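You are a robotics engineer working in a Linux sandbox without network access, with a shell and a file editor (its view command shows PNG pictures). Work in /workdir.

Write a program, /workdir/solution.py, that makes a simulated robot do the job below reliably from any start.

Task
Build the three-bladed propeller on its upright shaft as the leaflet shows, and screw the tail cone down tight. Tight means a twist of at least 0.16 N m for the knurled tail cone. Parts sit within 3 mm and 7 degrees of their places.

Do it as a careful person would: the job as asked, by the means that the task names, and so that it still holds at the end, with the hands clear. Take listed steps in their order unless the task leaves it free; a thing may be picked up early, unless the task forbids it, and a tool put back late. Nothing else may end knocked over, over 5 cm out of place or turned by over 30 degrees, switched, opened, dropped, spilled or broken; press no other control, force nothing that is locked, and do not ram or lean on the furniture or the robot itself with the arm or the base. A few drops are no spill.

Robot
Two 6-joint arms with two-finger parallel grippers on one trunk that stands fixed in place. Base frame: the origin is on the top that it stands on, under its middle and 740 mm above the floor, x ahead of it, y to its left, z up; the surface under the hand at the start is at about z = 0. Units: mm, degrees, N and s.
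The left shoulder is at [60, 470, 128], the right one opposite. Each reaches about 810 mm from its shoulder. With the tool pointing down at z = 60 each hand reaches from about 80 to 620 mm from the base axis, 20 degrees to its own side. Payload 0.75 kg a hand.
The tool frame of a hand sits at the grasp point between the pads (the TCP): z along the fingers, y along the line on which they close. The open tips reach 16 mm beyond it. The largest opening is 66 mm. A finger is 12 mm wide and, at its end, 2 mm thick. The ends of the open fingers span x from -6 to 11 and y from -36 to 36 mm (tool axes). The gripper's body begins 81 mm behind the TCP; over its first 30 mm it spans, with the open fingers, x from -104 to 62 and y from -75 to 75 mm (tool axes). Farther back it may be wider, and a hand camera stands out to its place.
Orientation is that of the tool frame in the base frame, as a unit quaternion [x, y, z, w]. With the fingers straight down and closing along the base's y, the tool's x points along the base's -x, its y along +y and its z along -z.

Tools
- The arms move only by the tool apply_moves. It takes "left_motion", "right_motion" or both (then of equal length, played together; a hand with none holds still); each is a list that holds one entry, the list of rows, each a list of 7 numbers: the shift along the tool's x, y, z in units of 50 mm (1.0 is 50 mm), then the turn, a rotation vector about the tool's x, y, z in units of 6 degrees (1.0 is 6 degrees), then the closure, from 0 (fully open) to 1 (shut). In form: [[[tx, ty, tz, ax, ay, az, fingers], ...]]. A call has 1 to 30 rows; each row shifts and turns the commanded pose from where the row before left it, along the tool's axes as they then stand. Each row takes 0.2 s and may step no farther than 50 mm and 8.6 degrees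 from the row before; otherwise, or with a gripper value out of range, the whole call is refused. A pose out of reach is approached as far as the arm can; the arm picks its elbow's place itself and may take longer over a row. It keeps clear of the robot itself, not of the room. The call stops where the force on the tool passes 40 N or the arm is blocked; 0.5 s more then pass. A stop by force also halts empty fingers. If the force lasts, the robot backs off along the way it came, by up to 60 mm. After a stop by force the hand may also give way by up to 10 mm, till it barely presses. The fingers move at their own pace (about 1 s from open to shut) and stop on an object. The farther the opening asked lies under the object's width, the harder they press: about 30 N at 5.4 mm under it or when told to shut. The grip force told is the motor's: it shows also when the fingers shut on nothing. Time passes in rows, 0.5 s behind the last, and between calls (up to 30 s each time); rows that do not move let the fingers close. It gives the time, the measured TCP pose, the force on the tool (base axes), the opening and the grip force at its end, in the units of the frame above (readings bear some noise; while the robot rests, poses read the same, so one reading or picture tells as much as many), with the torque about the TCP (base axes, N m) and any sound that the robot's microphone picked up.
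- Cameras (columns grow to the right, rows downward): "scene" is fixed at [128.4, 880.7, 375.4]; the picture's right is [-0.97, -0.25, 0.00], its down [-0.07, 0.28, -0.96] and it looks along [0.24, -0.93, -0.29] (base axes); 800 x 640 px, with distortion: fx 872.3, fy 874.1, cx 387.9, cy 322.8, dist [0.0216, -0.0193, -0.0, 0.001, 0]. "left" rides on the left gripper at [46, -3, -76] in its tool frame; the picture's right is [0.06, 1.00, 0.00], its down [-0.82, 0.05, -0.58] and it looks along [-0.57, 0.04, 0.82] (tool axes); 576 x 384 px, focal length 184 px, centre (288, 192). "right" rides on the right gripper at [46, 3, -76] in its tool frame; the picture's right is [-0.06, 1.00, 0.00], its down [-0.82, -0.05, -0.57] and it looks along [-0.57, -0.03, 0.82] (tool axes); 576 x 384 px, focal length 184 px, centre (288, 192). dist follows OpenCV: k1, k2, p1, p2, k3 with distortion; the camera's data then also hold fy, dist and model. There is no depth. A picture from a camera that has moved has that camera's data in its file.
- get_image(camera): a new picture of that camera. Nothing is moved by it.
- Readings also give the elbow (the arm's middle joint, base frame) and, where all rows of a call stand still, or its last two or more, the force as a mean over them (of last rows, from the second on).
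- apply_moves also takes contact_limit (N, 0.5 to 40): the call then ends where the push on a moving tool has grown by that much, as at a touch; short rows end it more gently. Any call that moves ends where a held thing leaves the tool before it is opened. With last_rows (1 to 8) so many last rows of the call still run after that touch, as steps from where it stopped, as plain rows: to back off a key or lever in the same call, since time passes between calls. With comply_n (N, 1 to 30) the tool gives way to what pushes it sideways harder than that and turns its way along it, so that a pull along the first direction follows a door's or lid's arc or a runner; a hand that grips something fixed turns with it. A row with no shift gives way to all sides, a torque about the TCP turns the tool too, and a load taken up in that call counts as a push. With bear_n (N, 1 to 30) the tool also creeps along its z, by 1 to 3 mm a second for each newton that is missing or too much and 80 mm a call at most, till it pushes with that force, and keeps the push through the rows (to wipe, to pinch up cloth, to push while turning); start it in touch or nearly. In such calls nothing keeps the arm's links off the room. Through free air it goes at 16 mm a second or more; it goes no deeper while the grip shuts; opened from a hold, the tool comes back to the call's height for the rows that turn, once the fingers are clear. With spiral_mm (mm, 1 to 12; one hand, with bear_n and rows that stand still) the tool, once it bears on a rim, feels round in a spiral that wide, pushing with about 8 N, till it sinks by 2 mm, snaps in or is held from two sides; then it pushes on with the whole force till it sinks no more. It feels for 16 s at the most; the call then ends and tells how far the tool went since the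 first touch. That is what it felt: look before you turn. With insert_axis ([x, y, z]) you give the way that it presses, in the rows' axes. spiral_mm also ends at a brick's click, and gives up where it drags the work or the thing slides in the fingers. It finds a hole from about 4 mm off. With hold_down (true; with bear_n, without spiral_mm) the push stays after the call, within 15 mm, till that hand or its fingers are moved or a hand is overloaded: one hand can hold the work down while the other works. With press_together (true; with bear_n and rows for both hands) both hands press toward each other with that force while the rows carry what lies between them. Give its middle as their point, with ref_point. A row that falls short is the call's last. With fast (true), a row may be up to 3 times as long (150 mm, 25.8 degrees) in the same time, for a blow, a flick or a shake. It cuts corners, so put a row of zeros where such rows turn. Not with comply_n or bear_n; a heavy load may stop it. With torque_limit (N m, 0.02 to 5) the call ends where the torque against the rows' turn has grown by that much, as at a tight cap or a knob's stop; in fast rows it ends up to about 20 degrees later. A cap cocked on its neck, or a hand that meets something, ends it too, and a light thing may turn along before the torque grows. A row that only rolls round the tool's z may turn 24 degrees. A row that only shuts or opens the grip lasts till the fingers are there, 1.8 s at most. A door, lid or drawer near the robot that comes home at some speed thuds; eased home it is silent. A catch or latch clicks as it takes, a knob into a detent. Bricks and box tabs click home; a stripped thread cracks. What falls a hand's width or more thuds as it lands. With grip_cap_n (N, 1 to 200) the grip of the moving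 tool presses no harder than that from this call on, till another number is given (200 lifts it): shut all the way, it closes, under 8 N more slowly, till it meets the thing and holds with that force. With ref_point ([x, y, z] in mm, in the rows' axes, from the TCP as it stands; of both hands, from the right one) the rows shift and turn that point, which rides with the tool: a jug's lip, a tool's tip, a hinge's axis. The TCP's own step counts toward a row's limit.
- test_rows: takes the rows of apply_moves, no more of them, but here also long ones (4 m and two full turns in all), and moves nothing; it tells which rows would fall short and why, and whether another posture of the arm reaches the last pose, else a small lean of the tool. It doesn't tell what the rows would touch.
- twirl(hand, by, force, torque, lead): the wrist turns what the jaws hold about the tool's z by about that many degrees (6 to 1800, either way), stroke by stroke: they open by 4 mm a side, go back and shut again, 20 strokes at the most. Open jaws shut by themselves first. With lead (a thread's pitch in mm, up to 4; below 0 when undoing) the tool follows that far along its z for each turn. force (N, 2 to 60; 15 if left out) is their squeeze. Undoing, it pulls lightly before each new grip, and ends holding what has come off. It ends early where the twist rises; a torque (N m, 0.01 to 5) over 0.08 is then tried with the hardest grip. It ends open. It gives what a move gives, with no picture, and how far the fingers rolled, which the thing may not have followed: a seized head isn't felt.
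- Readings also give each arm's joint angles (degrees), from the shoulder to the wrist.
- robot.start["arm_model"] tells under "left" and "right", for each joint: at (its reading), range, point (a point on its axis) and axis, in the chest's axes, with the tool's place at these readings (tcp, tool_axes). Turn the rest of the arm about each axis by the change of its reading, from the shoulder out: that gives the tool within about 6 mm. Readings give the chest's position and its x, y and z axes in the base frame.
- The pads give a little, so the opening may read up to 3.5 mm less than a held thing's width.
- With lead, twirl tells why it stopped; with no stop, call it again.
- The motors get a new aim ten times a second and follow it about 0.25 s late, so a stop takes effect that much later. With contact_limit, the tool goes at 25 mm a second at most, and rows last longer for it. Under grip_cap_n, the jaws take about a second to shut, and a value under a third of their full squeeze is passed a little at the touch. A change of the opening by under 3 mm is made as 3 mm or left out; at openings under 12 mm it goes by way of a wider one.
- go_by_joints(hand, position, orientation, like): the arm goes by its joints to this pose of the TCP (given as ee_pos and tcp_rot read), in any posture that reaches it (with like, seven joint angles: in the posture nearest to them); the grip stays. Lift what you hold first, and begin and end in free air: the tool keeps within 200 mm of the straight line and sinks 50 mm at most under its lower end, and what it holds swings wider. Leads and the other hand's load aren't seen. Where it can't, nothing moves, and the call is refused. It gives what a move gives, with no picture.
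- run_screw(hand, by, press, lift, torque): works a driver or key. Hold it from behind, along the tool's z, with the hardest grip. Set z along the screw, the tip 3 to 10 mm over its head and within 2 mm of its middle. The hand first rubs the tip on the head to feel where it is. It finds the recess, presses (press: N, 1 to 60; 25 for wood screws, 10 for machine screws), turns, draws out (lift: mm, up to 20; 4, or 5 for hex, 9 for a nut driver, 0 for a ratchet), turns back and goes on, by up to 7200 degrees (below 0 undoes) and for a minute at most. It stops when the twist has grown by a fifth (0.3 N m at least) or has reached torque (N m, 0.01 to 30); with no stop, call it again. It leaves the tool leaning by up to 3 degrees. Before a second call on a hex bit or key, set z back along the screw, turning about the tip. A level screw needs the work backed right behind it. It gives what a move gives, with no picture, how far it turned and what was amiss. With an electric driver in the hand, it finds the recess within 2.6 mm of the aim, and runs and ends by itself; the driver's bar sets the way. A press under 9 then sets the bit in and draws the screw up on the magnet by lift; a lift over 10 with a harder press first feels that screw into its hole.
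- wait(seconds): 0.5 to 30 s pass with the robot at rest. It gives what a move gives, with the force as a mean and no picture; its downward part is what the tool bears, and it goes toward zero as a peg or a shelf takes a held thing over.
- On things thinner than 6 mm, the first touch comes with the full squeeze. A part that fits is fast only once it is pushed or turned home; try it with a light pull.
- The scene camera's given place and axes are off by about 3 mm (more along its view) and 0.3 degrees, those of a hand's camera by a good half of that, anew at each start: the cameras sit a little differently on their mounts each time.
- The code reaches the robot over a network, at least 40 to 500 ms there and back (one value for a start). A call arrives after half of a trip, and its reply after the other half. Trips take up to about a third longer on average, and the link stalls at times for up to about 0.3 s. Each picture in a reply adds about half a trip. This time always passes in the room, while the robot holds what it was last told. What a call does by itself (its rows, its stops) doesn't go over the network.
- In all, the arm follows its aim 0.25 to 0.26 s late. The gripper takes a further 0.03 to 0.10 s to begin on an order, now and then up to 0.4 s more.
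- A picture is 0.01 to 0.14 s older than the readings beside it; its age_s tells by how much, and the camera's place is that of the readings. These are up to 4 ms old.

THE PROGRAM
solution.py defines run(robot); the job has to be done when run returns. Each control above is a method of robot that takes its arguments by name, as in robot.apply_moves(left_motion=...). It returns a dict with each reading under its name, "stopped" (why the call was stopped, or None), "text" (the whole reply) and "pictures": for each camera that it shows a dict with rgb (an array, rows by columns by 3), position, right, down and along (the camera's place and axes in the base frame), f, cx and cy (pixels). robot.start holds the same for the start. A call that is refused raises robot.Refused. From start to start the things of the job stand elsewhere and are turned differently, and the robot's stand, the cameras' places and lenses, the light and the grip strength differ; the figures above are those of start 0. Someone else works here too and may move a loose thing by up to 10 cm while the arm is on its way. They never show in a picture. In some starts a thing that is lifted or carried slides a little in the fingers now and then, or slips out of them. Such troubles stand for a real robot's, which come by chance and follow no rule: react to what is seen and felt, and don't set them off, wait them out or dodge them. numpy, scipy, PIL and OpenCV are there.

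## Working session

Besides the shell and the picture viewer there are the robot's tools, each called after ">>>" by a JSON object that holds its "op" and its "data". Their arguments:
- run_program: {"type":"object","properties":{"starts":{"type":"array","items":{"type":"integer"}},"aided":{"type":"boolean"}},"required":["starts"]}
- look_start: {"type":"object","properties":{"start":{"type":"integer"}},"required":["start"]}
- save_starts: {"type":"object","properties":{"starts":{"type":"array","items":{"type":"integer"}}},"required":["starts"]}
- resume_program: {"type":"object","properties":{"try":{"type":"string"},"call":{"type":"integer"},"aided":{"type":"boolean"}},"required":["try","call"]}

Start 0 reads:
time_s: 0.0
left_ee_pos: [291.0, 301.4, 346.0]
left_tcp_rot: [0.0, 1.0, 0.003, -0.004]
left_wrist_force: [-0.7, -0.2, 0.8]
left_torque: [-0.02, 0.01, 0.01]
left_grip_width: 66.1
left_grasp_force: 0.0
left_joint angles: [36.2, -9.5, 0.0, 77.5, 0.0, 112.5, 36.1]
left_elbow: [68.1, 464.0, 433.8]
right_ee_pos: [351.2, -45.6, 231.3]
right_tcp_rot: [-0.001, 1.0, -0.005, -0.004]
right_wrist_force: [1.0, 1.8, 0.5]
right_torque: [-0.02, 0.0, 0.0]
right_grip_width: 66.1
right_grasp_force: 0.0
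right_joint angles: [55.5, 40.6, 0.0, 27.1, 0.1, 113.2, 55.4]
right_elbow: [196.1, -271.9, 317.0]
chest position: [0.2, 0.0, 128.1]
chest axes: [[1.0, 0.0, 0.0], [0.0, 1.0, 0.0], [0.0, 0.0, 1.0]]
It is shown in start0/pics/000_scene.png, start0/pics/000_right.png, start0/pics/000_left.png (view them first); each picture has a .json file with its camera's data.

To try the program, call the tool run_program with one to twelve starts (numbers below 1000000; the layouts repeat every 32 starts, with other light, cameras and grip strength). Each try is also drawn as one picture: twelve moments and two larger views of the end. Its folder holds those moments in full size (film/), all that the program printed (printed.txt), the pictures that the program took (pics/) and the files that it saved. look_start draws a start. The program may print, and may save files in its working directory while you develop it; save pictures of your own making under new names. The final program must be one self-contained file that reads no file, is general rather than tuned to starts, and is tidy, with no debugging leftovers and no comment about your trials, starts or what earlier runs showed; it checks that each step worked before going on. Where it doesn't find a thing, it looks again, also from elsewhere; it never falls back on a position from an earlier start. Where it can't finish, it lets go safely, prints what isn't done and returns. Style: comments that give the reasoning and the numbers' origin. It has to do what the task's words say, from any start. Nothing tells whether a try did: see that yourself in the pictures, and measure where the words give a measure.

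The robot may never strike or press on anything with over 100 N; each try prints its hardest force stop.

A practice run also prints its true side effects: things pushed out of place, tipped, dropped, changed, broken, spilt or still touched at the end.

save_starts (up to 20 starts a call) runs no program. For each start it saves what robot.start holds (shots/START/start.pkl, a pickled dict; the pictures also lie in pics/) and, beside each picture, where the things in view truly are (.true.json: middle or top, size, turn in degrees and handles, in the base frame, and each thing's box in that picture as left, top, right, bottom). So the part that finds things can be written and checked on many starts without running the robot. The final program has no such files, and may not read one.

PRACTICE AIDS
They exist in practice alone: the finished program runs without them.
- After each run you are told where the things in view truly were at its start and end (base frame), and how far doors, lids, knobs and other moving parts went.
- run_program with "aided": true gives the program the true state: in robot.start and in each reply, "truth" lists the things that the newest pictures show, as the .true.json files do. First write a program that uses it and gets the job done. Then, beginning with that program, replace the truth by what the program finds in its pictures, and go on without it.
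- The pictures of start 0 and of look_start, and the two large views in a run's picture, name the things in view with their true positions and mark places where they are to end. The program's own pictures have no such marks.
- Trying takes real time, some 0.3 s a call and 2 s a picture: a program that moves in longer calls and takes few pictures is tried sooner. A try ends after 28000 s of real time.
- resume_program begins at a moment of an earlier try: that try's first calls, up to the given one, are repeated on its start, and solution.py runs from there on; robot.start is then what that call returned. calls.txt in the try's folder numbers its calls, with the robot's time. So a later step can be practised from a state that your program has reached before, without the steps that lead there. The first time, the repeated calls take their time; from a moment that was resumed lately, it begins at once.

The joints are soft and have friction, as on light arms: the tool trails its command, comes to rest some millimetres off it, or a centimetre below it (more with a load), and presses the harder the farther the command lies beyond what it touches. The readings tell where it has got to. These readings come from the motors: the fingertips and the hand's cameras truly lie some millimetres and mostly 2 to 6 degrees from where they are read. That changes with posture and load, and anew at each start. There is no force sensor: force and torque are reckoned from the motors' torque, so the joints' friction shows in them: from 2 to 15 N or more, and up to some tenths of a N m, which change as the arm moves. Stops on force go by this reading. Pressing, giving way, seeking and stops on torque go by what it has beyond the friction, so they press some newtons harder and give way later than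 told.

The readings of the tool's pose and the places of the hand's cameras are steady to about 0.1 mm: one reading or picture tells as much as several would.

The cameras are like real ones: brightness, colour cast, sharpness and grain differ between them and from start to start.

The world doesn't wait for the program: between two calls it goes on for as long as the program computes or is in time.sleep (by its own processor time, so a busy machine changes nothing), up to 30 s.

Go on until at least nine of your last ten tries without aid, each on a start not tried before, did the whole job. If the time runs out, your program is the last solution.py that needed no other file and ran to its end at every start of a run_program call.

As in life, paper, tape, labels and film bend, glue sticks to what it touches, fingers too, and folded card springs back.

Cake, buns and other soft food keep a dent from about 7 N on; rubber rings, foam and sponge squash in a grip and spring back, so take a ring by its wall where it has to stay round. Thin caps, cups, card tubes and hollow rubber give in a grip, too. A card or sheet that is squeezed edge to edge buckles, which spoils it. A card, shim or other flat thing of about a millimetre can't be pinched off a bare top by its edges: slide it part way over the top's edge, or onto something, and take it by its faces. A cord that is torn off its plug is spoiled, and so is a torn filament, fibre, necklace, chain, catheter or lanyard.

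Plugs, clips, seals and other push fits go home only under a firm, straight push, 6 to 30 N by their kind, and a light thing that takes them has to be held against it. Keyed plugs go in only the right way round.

```bash
cd /workdir; ls -laR . | head -50; cat start0/pics/*.json; nproc; free -g; python3 -V
```

```text
.:
total 16
drwxr-xr-x  4 agent agent 4096 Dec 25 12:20 .
drwxr-xr-x 22 root  root  4096 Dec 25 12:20 ..
drwxr-xr-x  2 agent agent 4096 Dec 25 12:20 pics
drwxr-xr-x  3 agent agent 4096 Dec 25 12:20 start0

./pics:
total 8
drwxr-xr-x 2 agent agent 4096 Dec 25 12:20 .
drwxr-xr-x 4 agent agent 4096 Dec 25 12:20 ..

./start0:
total 12
drwxr-xr-x 3 agent agent 4096 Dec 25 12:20 .
drwxr-xr-x 4 agent agent 4096 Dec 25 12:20 ..
drwxr-xr-x 2 agent agent 4096 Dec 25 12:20 pics

./start0/pics:
total 1244
drwxr-xr-x 2 agent agent   4096 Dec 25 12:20 .
drwxr-xr-x 3 agent agent   4096 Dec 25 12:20 ..
-rw-r--r-- 1 agent agent    195 Jan  1  1970 000_left.json
-rw-r--r-- 1 agent agent 321276 Jan  1  1970 000_left.png
-rw-r--r-- 1 agent agent    197 Jan  1  1970 000_right.json
-rw-r--r-- 1 agent agent 269305 Jan  1  1970 000_right.png
-rw-r--r-- 1 agent agent    271 Jan  1  1970 000_scene.json
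-rw-r--r-- 1 agent agent 655826 Jan  1  1970 000_scene.png
{"position": [245.5, 298.2, 421.8], "right": [-0.0606, 0.9982, 0.0062], "down": [0.8205, 0.0462, 0.5699], "along": [0.5686, 0.0396, -0.8217], "f": 183.8, "cx": 288.0, "cy": 192.0, "age_s": 0.024}{"position": [305.6, -42.4, 308.6], "right": [0.0574, 0.9983, -0.0119], "down": [0.8221, -0.0405, 0.5678], "along": [0.5664, -0.0424, -0.8231], "f": 183.8, "cx": 288.0, "cy": 192.0, "age_s": 0.025}{"position": [128.4, 880.7, 375.4], "right": [-0.9687, -0.2484, 0.0], "down": [-0.0727, 0.2836, -0.9562], "along": [0.2375, -0.9262, -0.2928], "f": 872.3, "cx": 387.9, "cy": 322.8, "fy": 874.1, "dist": [0.0216, -0.0193, -0.0, 0.001, 0], "model": "radial", "age_s": 0.052}2
               total        used        free      shared  buff/cache   available
Mem:               3           0           3           0           0           3
Swap:              0           0           0
Python 3.13.15
```

View /workdir/start0/pics/000_scene.png

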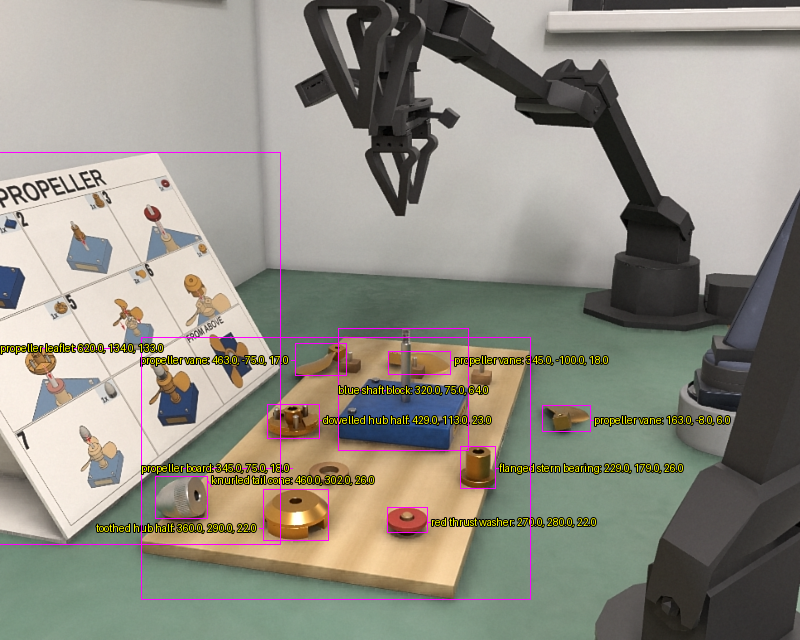

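View /workdir/start0/pics/000_right.png

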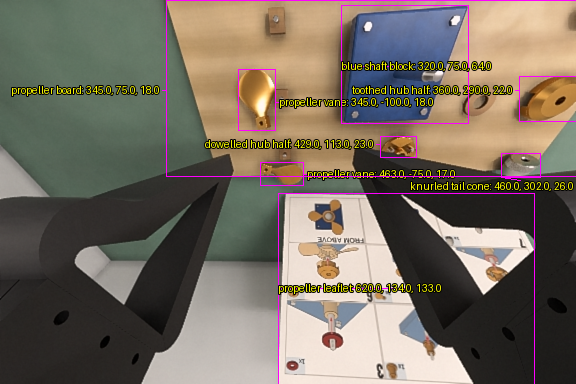

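View /workdir/start0/pics/000_left.png

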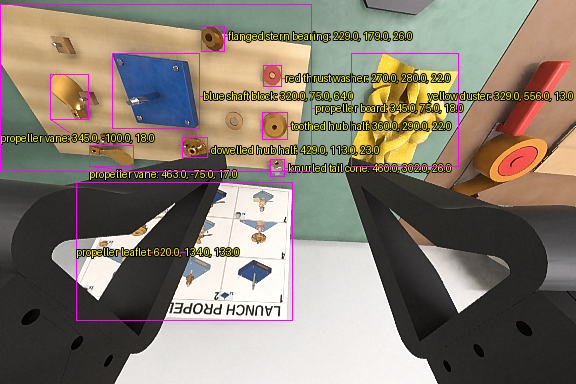

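>>> {"op": "save_starts", "data": {"starts": [0,1,2,3,4,5,6,7,8,9,10,11,12,13,14,15]}}

```text
shots/0: start.pkl, pics/000_scene.true.json, pics/000_right.true.json, pics/000_left.true.json
shots/1: start.pkl, pics/000_scene.true.json, pics/000_right.true.json, pics/000_left.true.json
shots/2: start.pkl, pics/000_scene.true.json, pics/000_right.true.json, pics/000_left.true.json
shots/3: start.pkl, pics/000_scene.true.json, pics/000_right.true.json, pics/000_left.true.json
shots/4: start.pkl, pics/000_scene.true.json, pics/000_right.true.json, pics/000_left.true.json
shots/5: start.pkl, pics/000_scene.true.json, pics/000_right.true.json, pics/000_left.true.json
shots/6: start.pkl, pics/000_scene.true.json, pics/000_right.true.json, pics/000_left.true.json
shots/7: start.pkl, pics/000_scene.true.json, pics/000_right.true.json, pics/000_left.true.json
shots/8: start.pkl, pics/000_scene.true.json, pics/000_right.true.json, pics/000_left.true.json
shots/9: start.pkl, pics/000_scene.true.json, pics/000_right.true.json, pics/000_left.true.json
shots/10: start.pkl, pics/000_scene.true.json, pics/000_right.true.json, pics/000_left.true.json
shots/11: start.pkl, pics/000_scene.true.json, pics/000_right.true.json, pics/000_left.true.json
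shots/12: start.pkl, pics/000_scene.true.json, pics/000_right.true.json, pics/000_left.true.json
shots/13: start.pkl, pics/000_scene.true.json, pics/000_right.true.json, pics/000_left.true.json
shots/14: start.pkl, pics/000_scene.true.json, pics/000_right.true.json, pics/000_left.true.json
shots/15: start.pkl, pics/000_scene.true.json, pics/000_right.true.json, pics/000_left.true.json
```

>>> {"op": "save_starts", "data": {"starts": [16,17,18,19,20,21,22,23,24,25,26,27,28,29,30,31]}}

```text
shots/16: start.pkl, pics/000_scene.true.json, pics/000_right.true.json, pics/000_left.true.json
shots/17: start.pkl, pics/000_scene.true.json, pics/000_right.true.json, pics/000_left.true.json
shots/18: start.pkl, pics/000_scene.true.json, pics/000_right.true.json, pics/000_left.true.json
shots/19: start.pkl, pics/000_scene.true.json, pics/000_right.true.json, pics/000_left.true.json
shots/20: start.pkl, pics/000_scene.true.json, pics/000_right.true.json, pics/000_left.true.json
shots/21: start.pkl, pics/000_scene.true.json, pics/000_right.true.json, pics/000_left.true.json
shots/22: start.pkl, pics/000_scene.true.json, pics/000_right.true.json, pics/000_left.true.json
shots/23: start.pkl, pics/000_scene.true.json, pics/000_right.true.json, pics/000_left.true.json
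shots/24: start.pkl, pics/000_scene.true.json, pics/000_right.true.json, pics/000_left.true.json
shots/25: start.pkl, pics/000_scene.true.json, pics/000_right.true.json, pics/000_left.true.json
shots/26: start.pkl, pics/000_scene.true.json, pics/000_right.true.json, pics/000_left.true.json
shots/27: start.pkl, pics/000_scene.true.json, pics/000_right.true.json, pics/000_left.true.json
shots/28: start.pkl, pics/000_scene.true.json, pics/000_right.true.json, pics/000_left.true.json
shots/29: start.pkl, pics/000_scene.true.json, pics/000_right.true.json, pics/000_left.true.json
shots/30: start.pkl, pics/000_scene.true.json, pics/000_right.true.json, pics/000_left.true.json
shots/31: start.pkl, pics/000_scene.true.json, pics/000_right.true.json, pics/000_left.true.json
```

```bash
cd /workdir; ls shots/0 shots/0/pics; cat shots/0/pics/000_scene.true.json; python3 -c "
import pickle
d=pickle.load(open('shots/0/start.pkl','rb'))
for k,v in d.items():
    if k=='pictures':
        for c,p in v.items(): print(c,{a:(b if a!='rgb' else b.shape) for a,b in p.items()})
    else: print(k,repr(v))
"; pip list 2>/dev/null
```

```text
shots/0:
pics
start.pkl

shots/0/pics:
000_left.json
000_left.png
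000_left.true.json
000_right.json
000_right.png
000_right.true.json
000_scene.json
000_scene.png
000_scene.true.json
{"time_s": 0.0, "things": [{"name": "flanged stern bearing", "centre": [229.0, 179.0, 26.0], "size": [32.0, 32.0, 28.0], "yaw": 163.0, "tilt": 0, "foot_top_z": [12.0, 40.0], "box": [460, 446, 495, 488]}, {"name": "red thrust washer", "centre": [270.0, 280.0, 22.0], "size": [32.0, 32.0, 4.0], "yaw": -90.0, "tilt": 0, "foot_top_z": [20.0, 24.0], "box": [387, 507, 427, 532]}, {"name": "dowelled hub half", "centre": [429.0, 113.0, 23.0], "size": [52.0, 52.0, 22.0], "yaw": 1.0, "tilt": 0, "foot_top_z": [12.0, 34.0], "box": [267, 404, 319, 438]}, {"name": "propeller vane", "centre": [163.0, -8.0, 6.0], "size": [76.0, 46.0, 24.0], "yaw": -92.0, "tilt": 19, "foot_top_z": [-17.0, 29.0], "box": [542, 405, 590, 431]}, {"name": "propeller vane", "centre": [345.0, -100.0, 18.0], "size": [76.0, 46.0, 24.0], "yaw": -172.0, "tilt": 19, "foot_top_z": [-5.0, 41.0], "box": [388, 351, 450, 374]}, {"name": "propeller vane", "centre": [463.0, -75.0, 17.0], "size": [76.0, 46.0, 24.0], "yaw": 67.0, "tilt": 16, "foot_top_z": [-5.0, 40.0], "box": [295, 343, 346, 375]}, {"name": "toothed hub half", "centre": [360.0, 290.0, 22.0], "size": [52.0, 52.0, 20.0], "yaw": -90.0, "tilt": 0, "foot_top_z": [12.0, 32.0], "box": [263, 489, 328, 540]}, {"name": "knurled tail cone", "centre": [460.0, 302.0, 26.0], "size": [32.0, 32.0, 38.0], "yaw": 39.0, "tilt": 107, "foot_top_z": [2.0, 49.0], "box": [155, 476, 207, 518]}, {"name": "blue shaft block", "centre": [320.0, 75.0, 64.0], "size": [112.0, 112.0, 103.0], "yaw": -90.0, "tilt": 0, "foot_top_z": [12.0, 115.0], "box": [338, 328, 468, 450]}, {"name": "propeller board", "centre": [345.0, 75.0, 18.0], "size": [540.0, 250.0, 36.0], "yaw": -90.0, "tilt":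 0, "foot_top_z": [0.0, 36.0], "box": [141, 337, 530, 599]}, {"name": "propeller leaflet", "centre": [620.0, 134.0, 133.0], "size": [420.0, 193.0, 265.0], "yaw": -92.0, "tilt": 0, "foot_top_z": [0.0, 265.0], "box": [-26, 152, 280, 544]}, {"name": "yellow duster", "centre": [329.0, 556.0, 13.0], "corners": [[228.0, 640.0, 1.0], [216.0, 480.0, 1.0], [433.0, 486.0, 1.0], [429.0, 641.0, 1.0]], "top_z": 46.0, "own_corners": [[216.0, 480.0, 1.0], [433.0, 486.0, 1.0], [429.0, 641.0, 1.0], [228.0, 640.0, 1.0]], "lies_open": 0.4}]}stopped None
text 'time_s: 0.0\nleft_ee_pos: [291.0, 301.4, 346.0]\nleft_tcp_rot: [0.0, 1.0, 0.003, -0.004]\nleft_wrist_force: [-0.7, -0.2, 0.8]\nleft_torque: [-0.02, 0.01, 0.01]\nleft_grip_width: 66.1\nleft_grasp_force: 0.0\nleft_joint angles: [36.2, -9.5, 0.0, 77.5, 0.0, 112.5, 36.1]\nleft_elbow: [68.1, 464.0, 433.8]\nright_ee_pos: [351.2, -45.6, 231.3]\nright_tcp_rot: [-0.001, 1.0, -0.005, -0.004]\nright_wrist_force: [1.0, 1.8, 0.5]\nright_torque: [-0.02, 0.0, 0.0]\nright_grip_width: 66.1\nright_grasp_force: 0.0\nright_joint angles: [55.5, 40.6, 0.0, 27.1, 0.1, 113.2, 55.4]\nright_elbow: [196.1, -271.9, 317.0]\nchest position: [0.2, 0.0, 128.1]\nchest axes: [[1.0, 0.0, 0.0], [0.0, 1.0, 0.0], [0.0, 0.0, 1.0]]'
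time_s 0.0
left_ee_pos [291.0, 301.4, 346.0]
left_tcp_rot [0.0, 1.0, 0.003, -0.004]
left_wrist_force [-0.7, -0.2, 0.8]
left_torque [-0.02, 0.01, 0.01]
left_grip_width 66.1
left_grasp_force 0.0
left_joint angles [36.2, -9.5, 0.0, 77.5, 0.0, 112.5, 36.1]
left_elbow [68.1, 464.0, 433.8]
right_ee_pos [351.2, -45.6, 231.3]
right_tcp_rot [-0.001, 1.0, -0.005, -0.004]
right_wrist_force [1.0, 1.8, 0.5]
right_torque [-0.02, 0.0, 0.0]
right_grip_width 66.1
right_grasp_force 0.0
right_joint angles [55.5, 40.6, 0.0, 27.1, 0.1, 113.2, 55.4]
right_elbow [196.1, -271.9, 317.0]
chest position [0.2, 0.0, 128.1]
chest axes [[1.0, 0.0, 0.0], [0.0, 1.0, 0.0], [0.0, 0.0, 1.0]]
scene {'position': array([128.4, 880.7, 375.4]), 'right': array([-0.9687, -0.2484,  0.    ]), 'down': array([-0.0727,  0.2836, -0.9562]), 'along': array([ 0.2375, -0.9262, -0.2928]), 'f': 872.3, 'cx': 387.9, 'cy': 322.8, 'fy': 874.1, 'dist': array([ 0.0216, -0.0193, -0.    ,  0.001 ,  0.    ]), 'model': 'radial', 'age_s': 0.052, 'rgb': (640, 800, 3)}
right {'position': array([305.6, -42.4, 308.6]), 'right': array([ 0.0574,  0.9983, -0.0119]), 'down': array([ 0.8221, -0.0405,  0.5678]), 'along': array([ 0.5664, -0.0424, -0.8231]), 'f': 183.8, 'cx': 288.0, 'cy': 192.0, 'age_s': 0.025, 'rgb': (384, 576, 3)}
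left {'position': array([245.5, 298.2, 421.8]), 'right': array([-0.0606,  0.9982,  0.0062]), 'down': array([0.8205, 0.0462, 0.5699]), 'along': array([ 0.5686,  0.0396, -0.8217]), 'f': 183.8, 'cx': 288.0, 'cy': 192.0, 'age_s': 0.024, 'rgb': (384, 576, 3)}
arm_model {'left': {'at': [36.17, -9.45, 0.0, 77.52, -0.04, 112.48, 36.11], 'range': [[-175.0, 175.0], [-104.0, 70.0], [0.0, 0.0], [2.0, 178.0], [-175.0, 175.0], [-105.0, 126.0], [-175.0, 175.0]], 'point': [[60.0, 470.0, -48.0], [60.0, 470.0, 0.0], [60.0, 470.0, 0.0], [67.6, 464.4, 305.7], [217.4, 354.9, 380.5], [292.3, 300.2, 417.8], [291.5, 300.8, 313.1]], 'axis': [[0.0, 0.0, -1.0], [0.5901, 0.8073, 0.0], [0.0, 0.0, 0.0], [0.5901, 0.8073, 0.0], [-0.7489, 0.5474, -0.3736], [0.5899, 0.8074, 0.0006], [0.0073, -0.0061, 1.0]], 'slides': [False, False, False, False, False, False, False], 'tcp': [290.9, 301.4, 218.1], 'tool_axes': [[-1.0, -0.0001, 0.0065], [-0.0001, 1.0, 0.0061], [-0.0065, 0.0061, -1.0]]}, 'right': {'at': [55.52, 40.58, 0.0, 27.07, 0.13, 113.21, 55.42], 'range': [[-175.0, 175.0], [-104.0, 70.0], [0.0, 0.0], [2.0, 178.0], [-175.0, 175.0], [-105.0, 126.0], [-175.0, 175.0]], 'point': [[60.0, -470.0, -48.0], [60.0, -470.0, 0.0], [60.0, -470.0, 0.0], [196.1, -271.8, 189.1], [300.8, -119.4, 265.2], [353.2, -43.1, 303.2], [352.1, -44.3, 198.5]], 'axis': [[0.0, 0.0, 1.0], [-0.8243, 0.5661, 0.0], [0.0, 0.0, 0.0], [-0.8243, 0.5661, 0.0], [0.5236, 0.7624, 0.3803], [-0.8248, 0.5654, 0.002], [-0.0101, -0.0112, -0.9999]], 'slides': [False, False, False, False, False, False, False], 'tcp': [351.2, -45.4, 103.5], 'tool_axes': [[-1.0, -0.0018, 0.0094], [-0.0019, 0.9999, -0.0112], [-0.0093, -0.0112, -0.9999]]}}
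```

```bash
cd /workdir; cat > lay.py <<'E'
import json,pickle,glob
for s in range(32):
    th={}
    L=[]
    for c in ['scene','left','right']:
        for t in json.load(open(f'shots/{s}/pics/000_{c}.true.json'))['things']:
            k=(t['name'],tuple(t.get('centre',[])))
            if k not in th: th[k]=t
    d=pickle.load(open(f'shots/{s}/start.pkl','rb'))
    print('==',s,'L',d['left_ee_pos'],'R',d['right_ee_pos'],'cam',d['pictures']['scene']['position'],d['pictures']['scene']['along'],d['pictures']['scene']['f'],d['chest position'])
    for k,t in sorted(th.items()):
        print('   ',t['name'],t.get('centre'),t.get('yaw'),t.get('tilt'), t.get('size') if s<1 or 'board' in t['name'] or 'block' in t['name'] else '')
E
python3 lay.py | head -230; python3 -c "import cv2,scipy,numpy;print(cv2.__version__,scipy.__version__,numpy.__version__)"; which gcc g++ cc; python3 -c "import matplotlib"; python3 -c "import torch"
```

```text
== 0 L [291.0, 301.4, 346.0] R [351.2, -45.6, 231.3] cam [128.4 880.7 375.4] [ 0.2375 -0.9262 -0.2928] 872.3 [0.2, 0.0, 128.1]
    blue shaft block [320.0, 75.0, 64.0] -90.0 0 [112.0, 112.0, 103.0]
    dowelled hub half [429.0, 113.0, 23.0] 1.0 0 [52.0, 52.0, 22.0]
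    flanged stern bearing [229.0, 179.0, 26.0] 163.0 0 [32.0, 32.0, 28.0]
    knurled tail cone [460.0, 302.0, 26.0] 39.0 107 [32.0, 32.0, 38.0]
    propeller board [345.0, 75.0, 18.0] -90.0 0 [540.0, 250.0, 36.0]
    propeller leaflet [620.0, 134.0, 133.0] -92.0 0 [420.0, 193.0, 265.0]
    propeller vane [163.0, -8.0, 6.0] -92.0 19 [76.0, 46.0, 24.0]
    propeller vane [345.0, -100.0, 18.0] -172.0 19 [76.0, 46.0, 24.0]
    propeller vane [463.0, -75.0, 17.0] 67.0 16 [76.0, 46.0, 24.0]
    red thrust washer [270.0, 280.0, 22.0] -90.0 0 [32.0, 32.0, 4.0]
    toothed hub half [360.0, 290.0, 22.0] -90.0 0 [52.0, 52.0, 20.0]
    yellow duster [329.0, 556.0, 13.0] None None None
== 1 L [356.3, 325.7, 233.8] R [351.1, -49.5, 231.4] cam [-164.6  532.6  758.9] [ 0.461  -0.5431 -0.7018] 855.4 [0.3, -0.1, 128.1]
    blue shaft block [320.0, 25.0, 64.0] -90.0 0 [112.0, 112.0, 103.0]
    dowelled hub half [396.0, 205.0, 23.0] 49.0 0 
    flanged stern bearing [183.0, 269.0, 14.0] 92.0 103 
    knurled tail cone [458.0, -52.0, 26.0] 83.0 107 
    propeller board [345.0, 25.0, 18.0] -90.0 0 [540.0, 250.0, 36.0]
    propeller leaflet [612.0, -19.0, 133.0] -90.0 0 
    propeller vane [206.0, -154.0, 10.0] 76.0 49 
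    propeller vane [343.0, -147.0, 30.0] -90.0 3 
    propeller vane [448.0, -151.0, 18.0] -90.0 19 
    red thrust washer [270.0, 230.0, 22.0] -90.0 0 
    toothed hub half [433.0, 110.0, 22.0] -109.0 0 
    yellow duster [328.0, 506.0, 13.0] None None 
== 2 L [367.2, 247.5, 233.0] R [289.7, -20.1, 231.1] cam [-372.7  554.4  346.9] [ 0.7377 -0.635  -0.2292] 872.3 [-0.0, -0.1, 127.9]
    blue shaft block [270.0, -75.0, 64.0] -90.0 0 [112.0, 112.0, 103.0]
    dowelled hub half [315.0, 126.0, 23.0] 71.0 0 
    flanged stern bearing [162.0, 211.0, 19.0] 43.0 24 
    knurled tail cone [448.0, -154.0, 14.0] -25.0 110 
    propeller board [295.0, -75.0, 18.0] -90.0 0 [540.0, 250.0, 36.0]
    propeller leaflet [573.0, -55.0, 133.0] -92.0 0 
    propeller vane [161.0, -304.0, 11.0] -71.0 5 
    propeller vane [212.0, 64.0, 18.0] 176.0 19 
    propeller vane [407.0, -185.0, 17.0] -6.0 27 
    red thrust washer [220.0, 130.0, 22.0] -90.0 0 
    toothed hub half [405.0, 39.0, 22.0] -65.0 0 
    yellow duster [278.0, 406.0, 13.0] None None 
== 3 L [314.5, 163.0, 233.0] R [274.9, -92.7, 286.2] cam [-147.6  948.4  641.4] [ 0.3914 -0.8103 -0.4361] 872.3 [-0.0, 0.1, 127.8]
    blue shaft block [320.0, 25.0, 64.0] -90.0 0 [112.0, 112.0, 103.0]
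    dowelled hub half [360.0, 155.0, 29.0] -90.0 0 
    flanged stern bearing [326.0, -78.0, 26.0] -89.0 0 
    knurled tail cone [434.0, 87.0, 26.0] -134.0 107 
    propeller board [345.0, 25.0, 18.0] -90.0 0 [540.0, 250.0, 36.0]
    propeller leaflet [629.0, 37.0, 133.0] -91.0 0 
    propeller vane [207.0, -173.0, 13.0] 167.0 28 
    propeller vane [308.0, -195.0, 18.0] 115.0 19 
    propeller vane [473.0, -35.0, 13.0] 29.0 29 
    red thrust washer [270.0, 230.0, 22.0] -90.0 0 
    toothed hub half [432.0, 214.0, 22.0] 178.0 0 
    yellow duster [328.0, 506.0, 13.0] None None 
== 4 L [298.2, 191.3, 284.9] R [281.7, -70.3, 283.5] cam [-366.7  526.9  501.6] [ 0.6831 -0.6176 -0.3898] 872.3 [-0.2, -0.1, 128.1]
    blue shaft block [270.0, -75.0, 64.0] -90.0 0 [112.0, 112.0, 103.0]
    dowelled hub half [435.0, -79.0, 18.0] -107.0 21 
    flanged stern bearing [258.0, 209.0, 20.0] -8.0 31 
    knurled tail cone [369.0, -161.0, 26.0] 125.0 107 
    propeller board [295.0, -75.0, 18.0] -90.0 0 [540.0, 250.0, 36.0]
    propeller leaflet [578.0, -105.0, 133.0] -90.0 0 
    propeller vane [131.0, -184.0, 6.0] -25.0 19 
    propeller vane [151.0, 111.0, 13.0] 173.0 20 
    propeller vane [373.0, -247.0, 30.0] -90.0 3 
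    red thrust washer [220.0, 130.0, 22.0] -90.0 0 
    toothed hub half [392.0, 91.0, 22.0] 12.0 0 
    yellow duster [278.0, 406.0, 13.0] None None 
== 5 L [307.8, 175.9, 261.1] R [283.5, -61.9, 267.3] cam [-283.9  552.9  339.2] [ 0.6974 -0.6863 -0.2064] 872.3 [-0.0, -0.1, 127.9]
    blue shaft block [320.0, -25.0, 64.0] -90.0 0 [112.0, 112.0, 103.0]
    dowelled hub half [360.0, 105.0, 29.0] -90.0 0 
    flanged stern bearing [363.0, 224.0, 26.0] 176.0 0 
    knurled tail cone [491.0, -93.0, 14.0] -86.0 110 
    propeller board [345.0, -25.0, 18.0] -90.0 0 [540.0, 250.0, 36.0]
    propeller leaflet [630.0, -32.0, 133.0] -90.0 0 
    propeller vane [219.0, 58.0, 17.0] -86.0 12 
    propeller vane [241.0, -275.0, 15.0] -2.0 29 
    propeller vane [394.0, -222.0, 18.0] 81.0 19 
    red thrust washer [270.0, 180.0, 22.0] -90.0 0 
    toothed hub half [462.0, -15.0, 22.0] -19.0 0 
    yellow duster [328.0, 456.0, 13.0] None None 
== 6 L [321.8, 267.4, 234.3] R [290.4, -5.1, 230.8] cam [ -49.6 1161.3  473.8] [ 0.358  -0.8928 -0.2736] 872.3 [0.1, 0.1, 128.0]
    blue shaft block [320.0, 75.0, 64.0] -90.0 0 [112.0, 112.0, 103.0]
    dowelled hub half [464.0, 301.0, 23.0] -101.0 0 
    flanged stern bearing [297.0, 342.0, 26.0] 5.0 0 
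    knurled tail cone [418.0, 156.0, 26.0] -79.0 107 
    propeller board [345.0, 75.0, 18.0] -90.0 0 [540.0, 250.0, 36.0]
    propeller leaflet [628.0, 94.0, 133.0] -91.0 0 
    propeller vane [195.0, -86.0, 9.0] 64.0 44 
    propeller vane [336.0, -152.0, 18.0] -106.0 19 
    propeller vane [452.0, -118.0, 18.0] 72.0 18 
    red thrust washer [270.0, 280.0, 22.0] -90.0 0 
    toothed hub half [484.0, 30.0, 18.0] -2.0 20 
    yellow duster [328.0, 556.0, 13.0] None None 
== 7 L [361.7, 210.9, 232.9] R [350.3, -53.0, 230.8] cam [119.7 757.6 476.9] [ 0.2953 -0.8104 -0.506 ] 872.3 [-0.1, -0.0, 127.9]
    blue shaft block [320.0, 75.0, 64.0] -90.0 0 [112.0, 112.0, 103.0]
    dowelled hub half [420.0, 119.0, 23.0] -2.0 0 
    flanged stern bearing [349.0, 305.0, 26.0] -47.0 0 
    knurled tail cone [427.0, 256.0, 26.0] -65.0 107 
    propeller board [345.0, 75.0, 18.0] -90.0 0 [540.0, 250.0, 36.0]
    propeller leaflet [630.0, 63.0, 133.0] -90.0 0 
    propeller vane [204.0, -167.0, 13.0] -140.0 20 
    propeller vane [345.0, -118.0, 18.0] 75.0 19 
    propeller vane [347.0, -29.0, 18.0] -176.0 19 
    red thrust washer [270.0, 280.0, 22.0] -90.0 0 
    toothed hub half [485.0, 46.0, 18.0] -72.0 18 
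    yellow duster [328.0, 556.0, 13.0] None None 
== 8 L [416.5, 334.7, 233.6] R [351.1, -51.2, 230.8] cam [ 80.7 855.6 331.1] [ 0.1989 -0.9548 -0.221 ] 826.5 [0.0, -0.1, 127.8]
    blue shaft block [320.0, -25.0, 64.0] -90.0 0 [112.0, 112.0, 103.0]
    dowelled hub half [366.0, 110.0, 29.0] -41.0 0 
    flanged stern bearing [234.0, 284.0, 14.0] -1.0 103 
    knurled tail cone [492.0, 31.0, 14.0] 112.0 107 
    propeller board [345.0, -25.0, 18.0] -90.0 0 [540.0, 250.0, 36.0]
    propeller leaflet [625.0, -25.0, 133.0] -90.0 0 
    propeller vane [197.0, 52.0, 10.0] 62.0 47 
    propeller vane [343.0, -197.0, 30.0] -90.0 3 
    propeller vane [465.0, 152.0, 15.0] 20.0 28 
    red thrust washer [270.0, 180.0, 22.0] -90.0 0 
    toothed hub half [360.0, 190.0, 22.0] -90.0 0 
    yellow duster [329.0, 456.0, 13.0] None None 
== 9 L [390.4, 452.2, 303.6] R [290.4, -5.1, 231.2] cam [-208.9 1129.8  657.7] [ 0.4169 -0.817  -0.3985] 872.3 [0.1, -0.1, 127.9]
    blue shaft block [320.0, 75.0, 64.0] -90.0 0 [112.0, 112.0, 103.0]
    dowelled hub half [467.0, 262.0, 23.0] 161.0 0 
    flanged stern bearing [254.0, 163.0, 26.0] 177.0 0 
    knurled tail cone [512.0, 185.0, 14.0] -9.0 110 
    propeller board [345.0, 75.0, 18.0] -90.0 0 [540.0, 250.0, 36.0]
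    propeller leaflet [625.0, 75.0, 133.0] -90.0 0 
    propeller vane [181.0, -62.0, 6.0] 1.0 19 
    propeller vane [343.0, -97.0, 30.0] -90.0 3 
    propeller vane [425.0, 84.0, 18.0] 106.0 19 
    red thrust washer [270.0, 280.0, 22.0] -90.0 0 
    toothed hub half [360.0, 290.0, 22.0] -90.0 0 
    yellow duster [328.0, 556.0, 13.0] None None 
== 10 L [394.9, 427.6, 283.1] R [396.0, -469.9, 205.0] cam [141.9 826.5 507.7] [ 0.1781 -0.8657 -0.4678] 872.3 [-0.1, 0.0, 127.6]
    blue shaft block [320.0, 75.0, 64.0] -90.0 0 [112.0, 112.0, 103.0]
    dowelled hub half [481.0, 146.0, 19.0] 104.0 24 
    flanged stern bearing [311.0, 337.0, 26.0] -41.0 0 
    knurled tail cone [346.0, 272.0, 26.0] 159.0 107 
    propeller leaflet [626.0, 93.0, 133.0] -89.0 0 
    propeller vane [207.0, -92.0, 12.0] 60.0 36 
    propeller vane [321.0, -97.0, 21.0] 19.0 7 
    propeller vane [464.0, 37.0, 17.0] 52.0 19 
    red thrust washer [270.0, 280.0, 22.0] -90.0 0 
    toothed hub half [438.0, 305.0, 22.0] -45.0 0 
    yellow duster [329.0, 556.0, 13.0] None None 
== 11 L [316.9, 158.9, 285.0] R [333.6, -118.7, 232.8] cam [-389.9  938.4  487.6] [ 0.5338 -0.8042 -0.2614] 872.3 [0.0, 0.0, 128.2]
    blue shaft block [270.0, -75.0, 64.0] -90.0 0 [112.0, 112.0, 103.0]
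    dowelled hub half [308.0, 81.0, 27.0] -90.0 12 
    flanged stern bearing [197.0, 42.0, 26.0] -96.0 0 
    knurled tail cone [379.0, 56.0, 26.0] -163.0 107 
    propeller board [295.0, -75.0, 18.0] -90.0 0 [540.0, 250.0, 36.0]
    propeller leaflet [561.0, 0.0, 133.0] -88.0 0 
    propeller vane [243.0, -260.0, 18.0] -6.0 19 
    propeller vane [395.0, 179.0, 18.0] 53.0 20 
    propeller vane [397.0, -244.0, 18.0] -108.0 19 
    red thrust washer [220.0, 130.0, 22.0] -90.0 0 
    toothed hub half [370.0, -59.0, 22.0] 90.0 0 
    yellow duster [279.0, 406.0, 13.0] None None 
== 12 L [329.6, 130.3, 232.4] R [329.0, -130.8, 267.4] cam [-236.7 -568.2  348.7] [ 0.6793  0.6842 -0.2654] 804.0 [0.0, -0.0, 128.1]
    blue shaft block [320.0, -25.0, 64.0] -90.0 0 [112.0, 112.0, 103.0]
    dowelled hub half [421.0, 42.0, 23.0] 76.0 0 
    flanged stern bearing [396.0, 208.0, 26.0] -147.0 0 
    knurled tail cone [407.0, 151.0, 26.0] -166.0 107 
    propeller board [345.0, -25.0, 18.0] -90.0 0 [540.0, 250.0, 36.0]
    propeller leaflet [628.0, -28.0, 133.0] -90.0 0 
    propeller vane [216.0, -238.0, 14.0] -38.0 29 
    propeller vane [342.0, -204.0, 18.0] -52.0 19 
    propeller vane [486.0, -167.0, 10.0] -106.0 49 
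    red thrust washer [270.0, 180.0, 22.0] -90.0 0 
    toothed hub half [478.0, -50.0, 20.0] -162.0 24 
    yellow duster [328.0, 456.0, 13.0] None None 
== 13 L [303.7, 288.8, 342.9] R [395.9, -469.5, 204.8] cam [-43.2 790.5 385. ] [ 0.4293 -0.8549 -0.2914] 861.5 [0.1, 0.0, 127.9]
    blue shaft block [320.0, 75.0, 64.0] -90.0 0 [112.0, 112.0, 103.0]
    dowelled hub half [430.0, 166.0, 23.0] 6.0 0 
    flanged stern bearing [304.0, 338.0, 26.0] -63.0 0 
    knurled tail cone [377.0, 308.0, 26.0] 90.0 107 
    propeller board [345.0, 75.0, 18.0] -90.0 0 [540.0, 250.0, 36.0]
    propeller leaflet [611.0, 86.0, 133.0] -94.0 0 
    propeller vane [221.0, 104.0, 16.0] -96.0 7 
    propeller vane [332.0, -132.0, 18.0] 83.0 19 
    propeller vane [431.0, 63.0, 18.0] 177.0 19 
    red thrust washer [270.0, 280.0, 22.0] -90.0 0 
    toothed hub half [443.0, 294.0, 22.0] -161.0 0 
    yellow duster [329.0, 556.0, 13.0] None None 
== 14 L [334.9, 116.2, 231.9] R [312.2, -166.9, 280.8] cam [-16.1 817.4 317.2] [ 0.4368 -0.8716 -0.2223] 845.9 [0.1, 0.1, 128.2]
    blue shaft block [320.0, 75.0, 64.0] -90.0 0 [112.0, 112.0, 103.0]
    dowelled hub half [454.0, -14.0, 23.0] 38.0 0 
    flanged stern bearing [342.0, -24.0, 26.0] 75.0 0 
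    knurled tail cone [440.0, 250.0, 26.0] -86.0 107 
    propeller board [345.0, 75.0, 18.0] -90.0 0 [540.0, 250.0, 36.0]
    propeller leaflet [616.0, 183.0, 133.0] -89.0 0 
    propeller vane [298.0, -107.0, 18.0] 168.0 19 
    propeller vane [376.0, -200.0, 16.0] -167.0 49 
    propeller vane [452.0, 160.0, 15.0] -177.0 29 
    red thrust washer [270.0, 280.0, 22.0] -90.0 0 
    toothed hub half [461.0, 82.0, 22.0] -96.0 0 
== 15 L [295.0, 197.1, 291.6] R [279.0, -77.9, 275.1] cam [  60.4 -588.8  755.9] [ 0.2285  0.655  -0.7203] 741.6 [0.1, -0.0, 128.1]
    blue shaft block [320.0, -25.0, 64.0] -90.0 0 [112.0, 112.0, 103.0]
    dowelled hub half [436.0, -39.0, 23.0] 54.0 0 
    flanged stern bearing [228.0, 231.0, 26.0] -29.0 0 
    knurled tail cone [418.0, 131.0, 26.0] 98.0 107 
    propeller board [345.0, -25.0, 18.0] -90.0 0 [540.0, 250.0, 36.0]
    propeller leaflet [621.0, -33.0, 133.0] -91.0 0 
    propeller vane [191.0, -243.0, 6.0] 107.0 19 
    propeller vane [343.0, -197.0, 30.0] -90.0 3 
    propeller vane [440.0, 48.0, 18.0] 154.0 19 
    red thrust washer [270.0, 180.0, 22.0] -90.0 0 
    toothed hub half [478.0, 197.0, 18.0] -7.0 19 
    yellow duster [329.0, 456.0, 13.0] None None 
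== 16 L [330.6, 257.4, 260.4] R [349.7, -57.8, 231.6] cam [ 75.3 813.8 320.8] [ 0.3655 -0.9067 -0.2104] 866.1 [-0.0, -0.1, 127.9]
    blue shaft block [320.0, 75.0, 64.0] -90.0 0 [112.0, 112.0, 103.0]
    dowelled hub half [424.0, 141.0, 23.0] 115.0 0 
    flanged stern bearing [264.0, 223.0, 26.0] -171.0 0 
    knurled tail cone [484.0, 236.0, 16.0] -160.0 90 
    propeller board [345.0, 75.0, 18.0] -90.0 0 [540.0, 250.0, 36.0]
    propeller leaflet [626.0, 86.0, 133.0] -89.0 0 
    propeller vane [173.0, 65.0, 6.0] 75.0 19 
    propeller vane [316.0, -198.0, 16.0] -170.0 53 
    propeller vane [441.0, -15.0, 18.0] -36.0 19 
    red thrust washer [270.0, 280.0, 22.0] -90.0 0 
    toothed hub half [382.0, 300.0, 22.0] -157.0 0 
    yellow duster [328.0, 556.0, 13.0] None None 
== 17 L [347.1, 233.1, 233.4] R [349.7, -56.2, 231.8] cam [-568.9 1812.7  707.6] [ 0.4339 -0.8563 -0.28  ] 872.3 [0.1, 0.1, 128.0]
    blue shaft block [320.0, 25.0, 64.0] -90.0 0 [112.0, 112.0, 103.0]
    dowelled hub half [435.0, 105.0, 23.0] 81.0 0 
    flanged stern bearing [342.0, 275.0, 26.0] 98.0 0 
    knurled tail cone [454.0, -33.0, 26.0] -45.0 107 
    propeller board [345.0, 25.0, 18.0] -90.0 0 [540.0, 250.0, 36.0]
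    propeller leaflet [621.0, 33.0, 133.0] -93.0 0 
    propeller vane [264.0, -189.0, 18.0] -104.0 19 
    propeller vane [423.0, -242.0, 16.0] -28.0 16 
    propeller vane [450.0, -146.0, 17.0] 2.0 25 
    red thrust washer [270.0, 230.0, 22.0] -90.0 0 
4.12.0 1.16.1 2.3.5Traceback (most recent call last):
  File "/workdir/lay.py", line 12, in <module>
    print('   ',t['name'],t.get('centre'),t.get('yaw'),t.get('tilt'), t.get('size') if s<1 or 'board' in t['name'] or 'block' in t['name'] else '')
    ~~~~~^^^^^^^^^^^^^^^^^^^^^^^^^^^^^^^^^^^^^^^^^^^^^^^^^^^^^^^^^^^^^^^^^^^^^^^^^^^^^^^^^^^^^^^^^^^^^^^^^^^^^^^^^^^^^^^^^^^^^^^^^^^^^^^^^^^^^^^^^^
BrokenPipeError: [Errno 32] Broken pipe
which: no gcc in (/usr/local/sbin:/usr/local/bin:/usr/sbin:/usr/bin:/sbin:/bin)
which: no g++ in (/usr/local/sbin:/usr/local/bin:/usr/sbin:/usr/bin:/sbin:/bin)
which: no cc in (/usr/local/sbin:/usr/local/bin:/usr/sbin:/usr/bin:/sbin:/bin)
Traceback (most recent call last):
  File "<string>", line 1, in <module>
    import matplotlib
ModuleNotFoundError: No module named 'matplotlib'
Traceback (most recent call last):
  File "<string>", line 1, in <module>
    import torch
ModuleNotFoundError: No module named 'torch'
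```

```bash
cd /workdir; python3 -c "
from PIL import Image
for k in range(2):
    M=Image.new('RGB',(4*500,4*400))
    for i in range(16):
        M.paste(Image.open(f'shots/{k*16+i}/pics/000_scene.png').resize((500,400),Image.LANCZOS),((i%4)*500,(i//4)*400))
    M.save(f'/tmp/m{k}.png')
"
```

```text
(no output)
```

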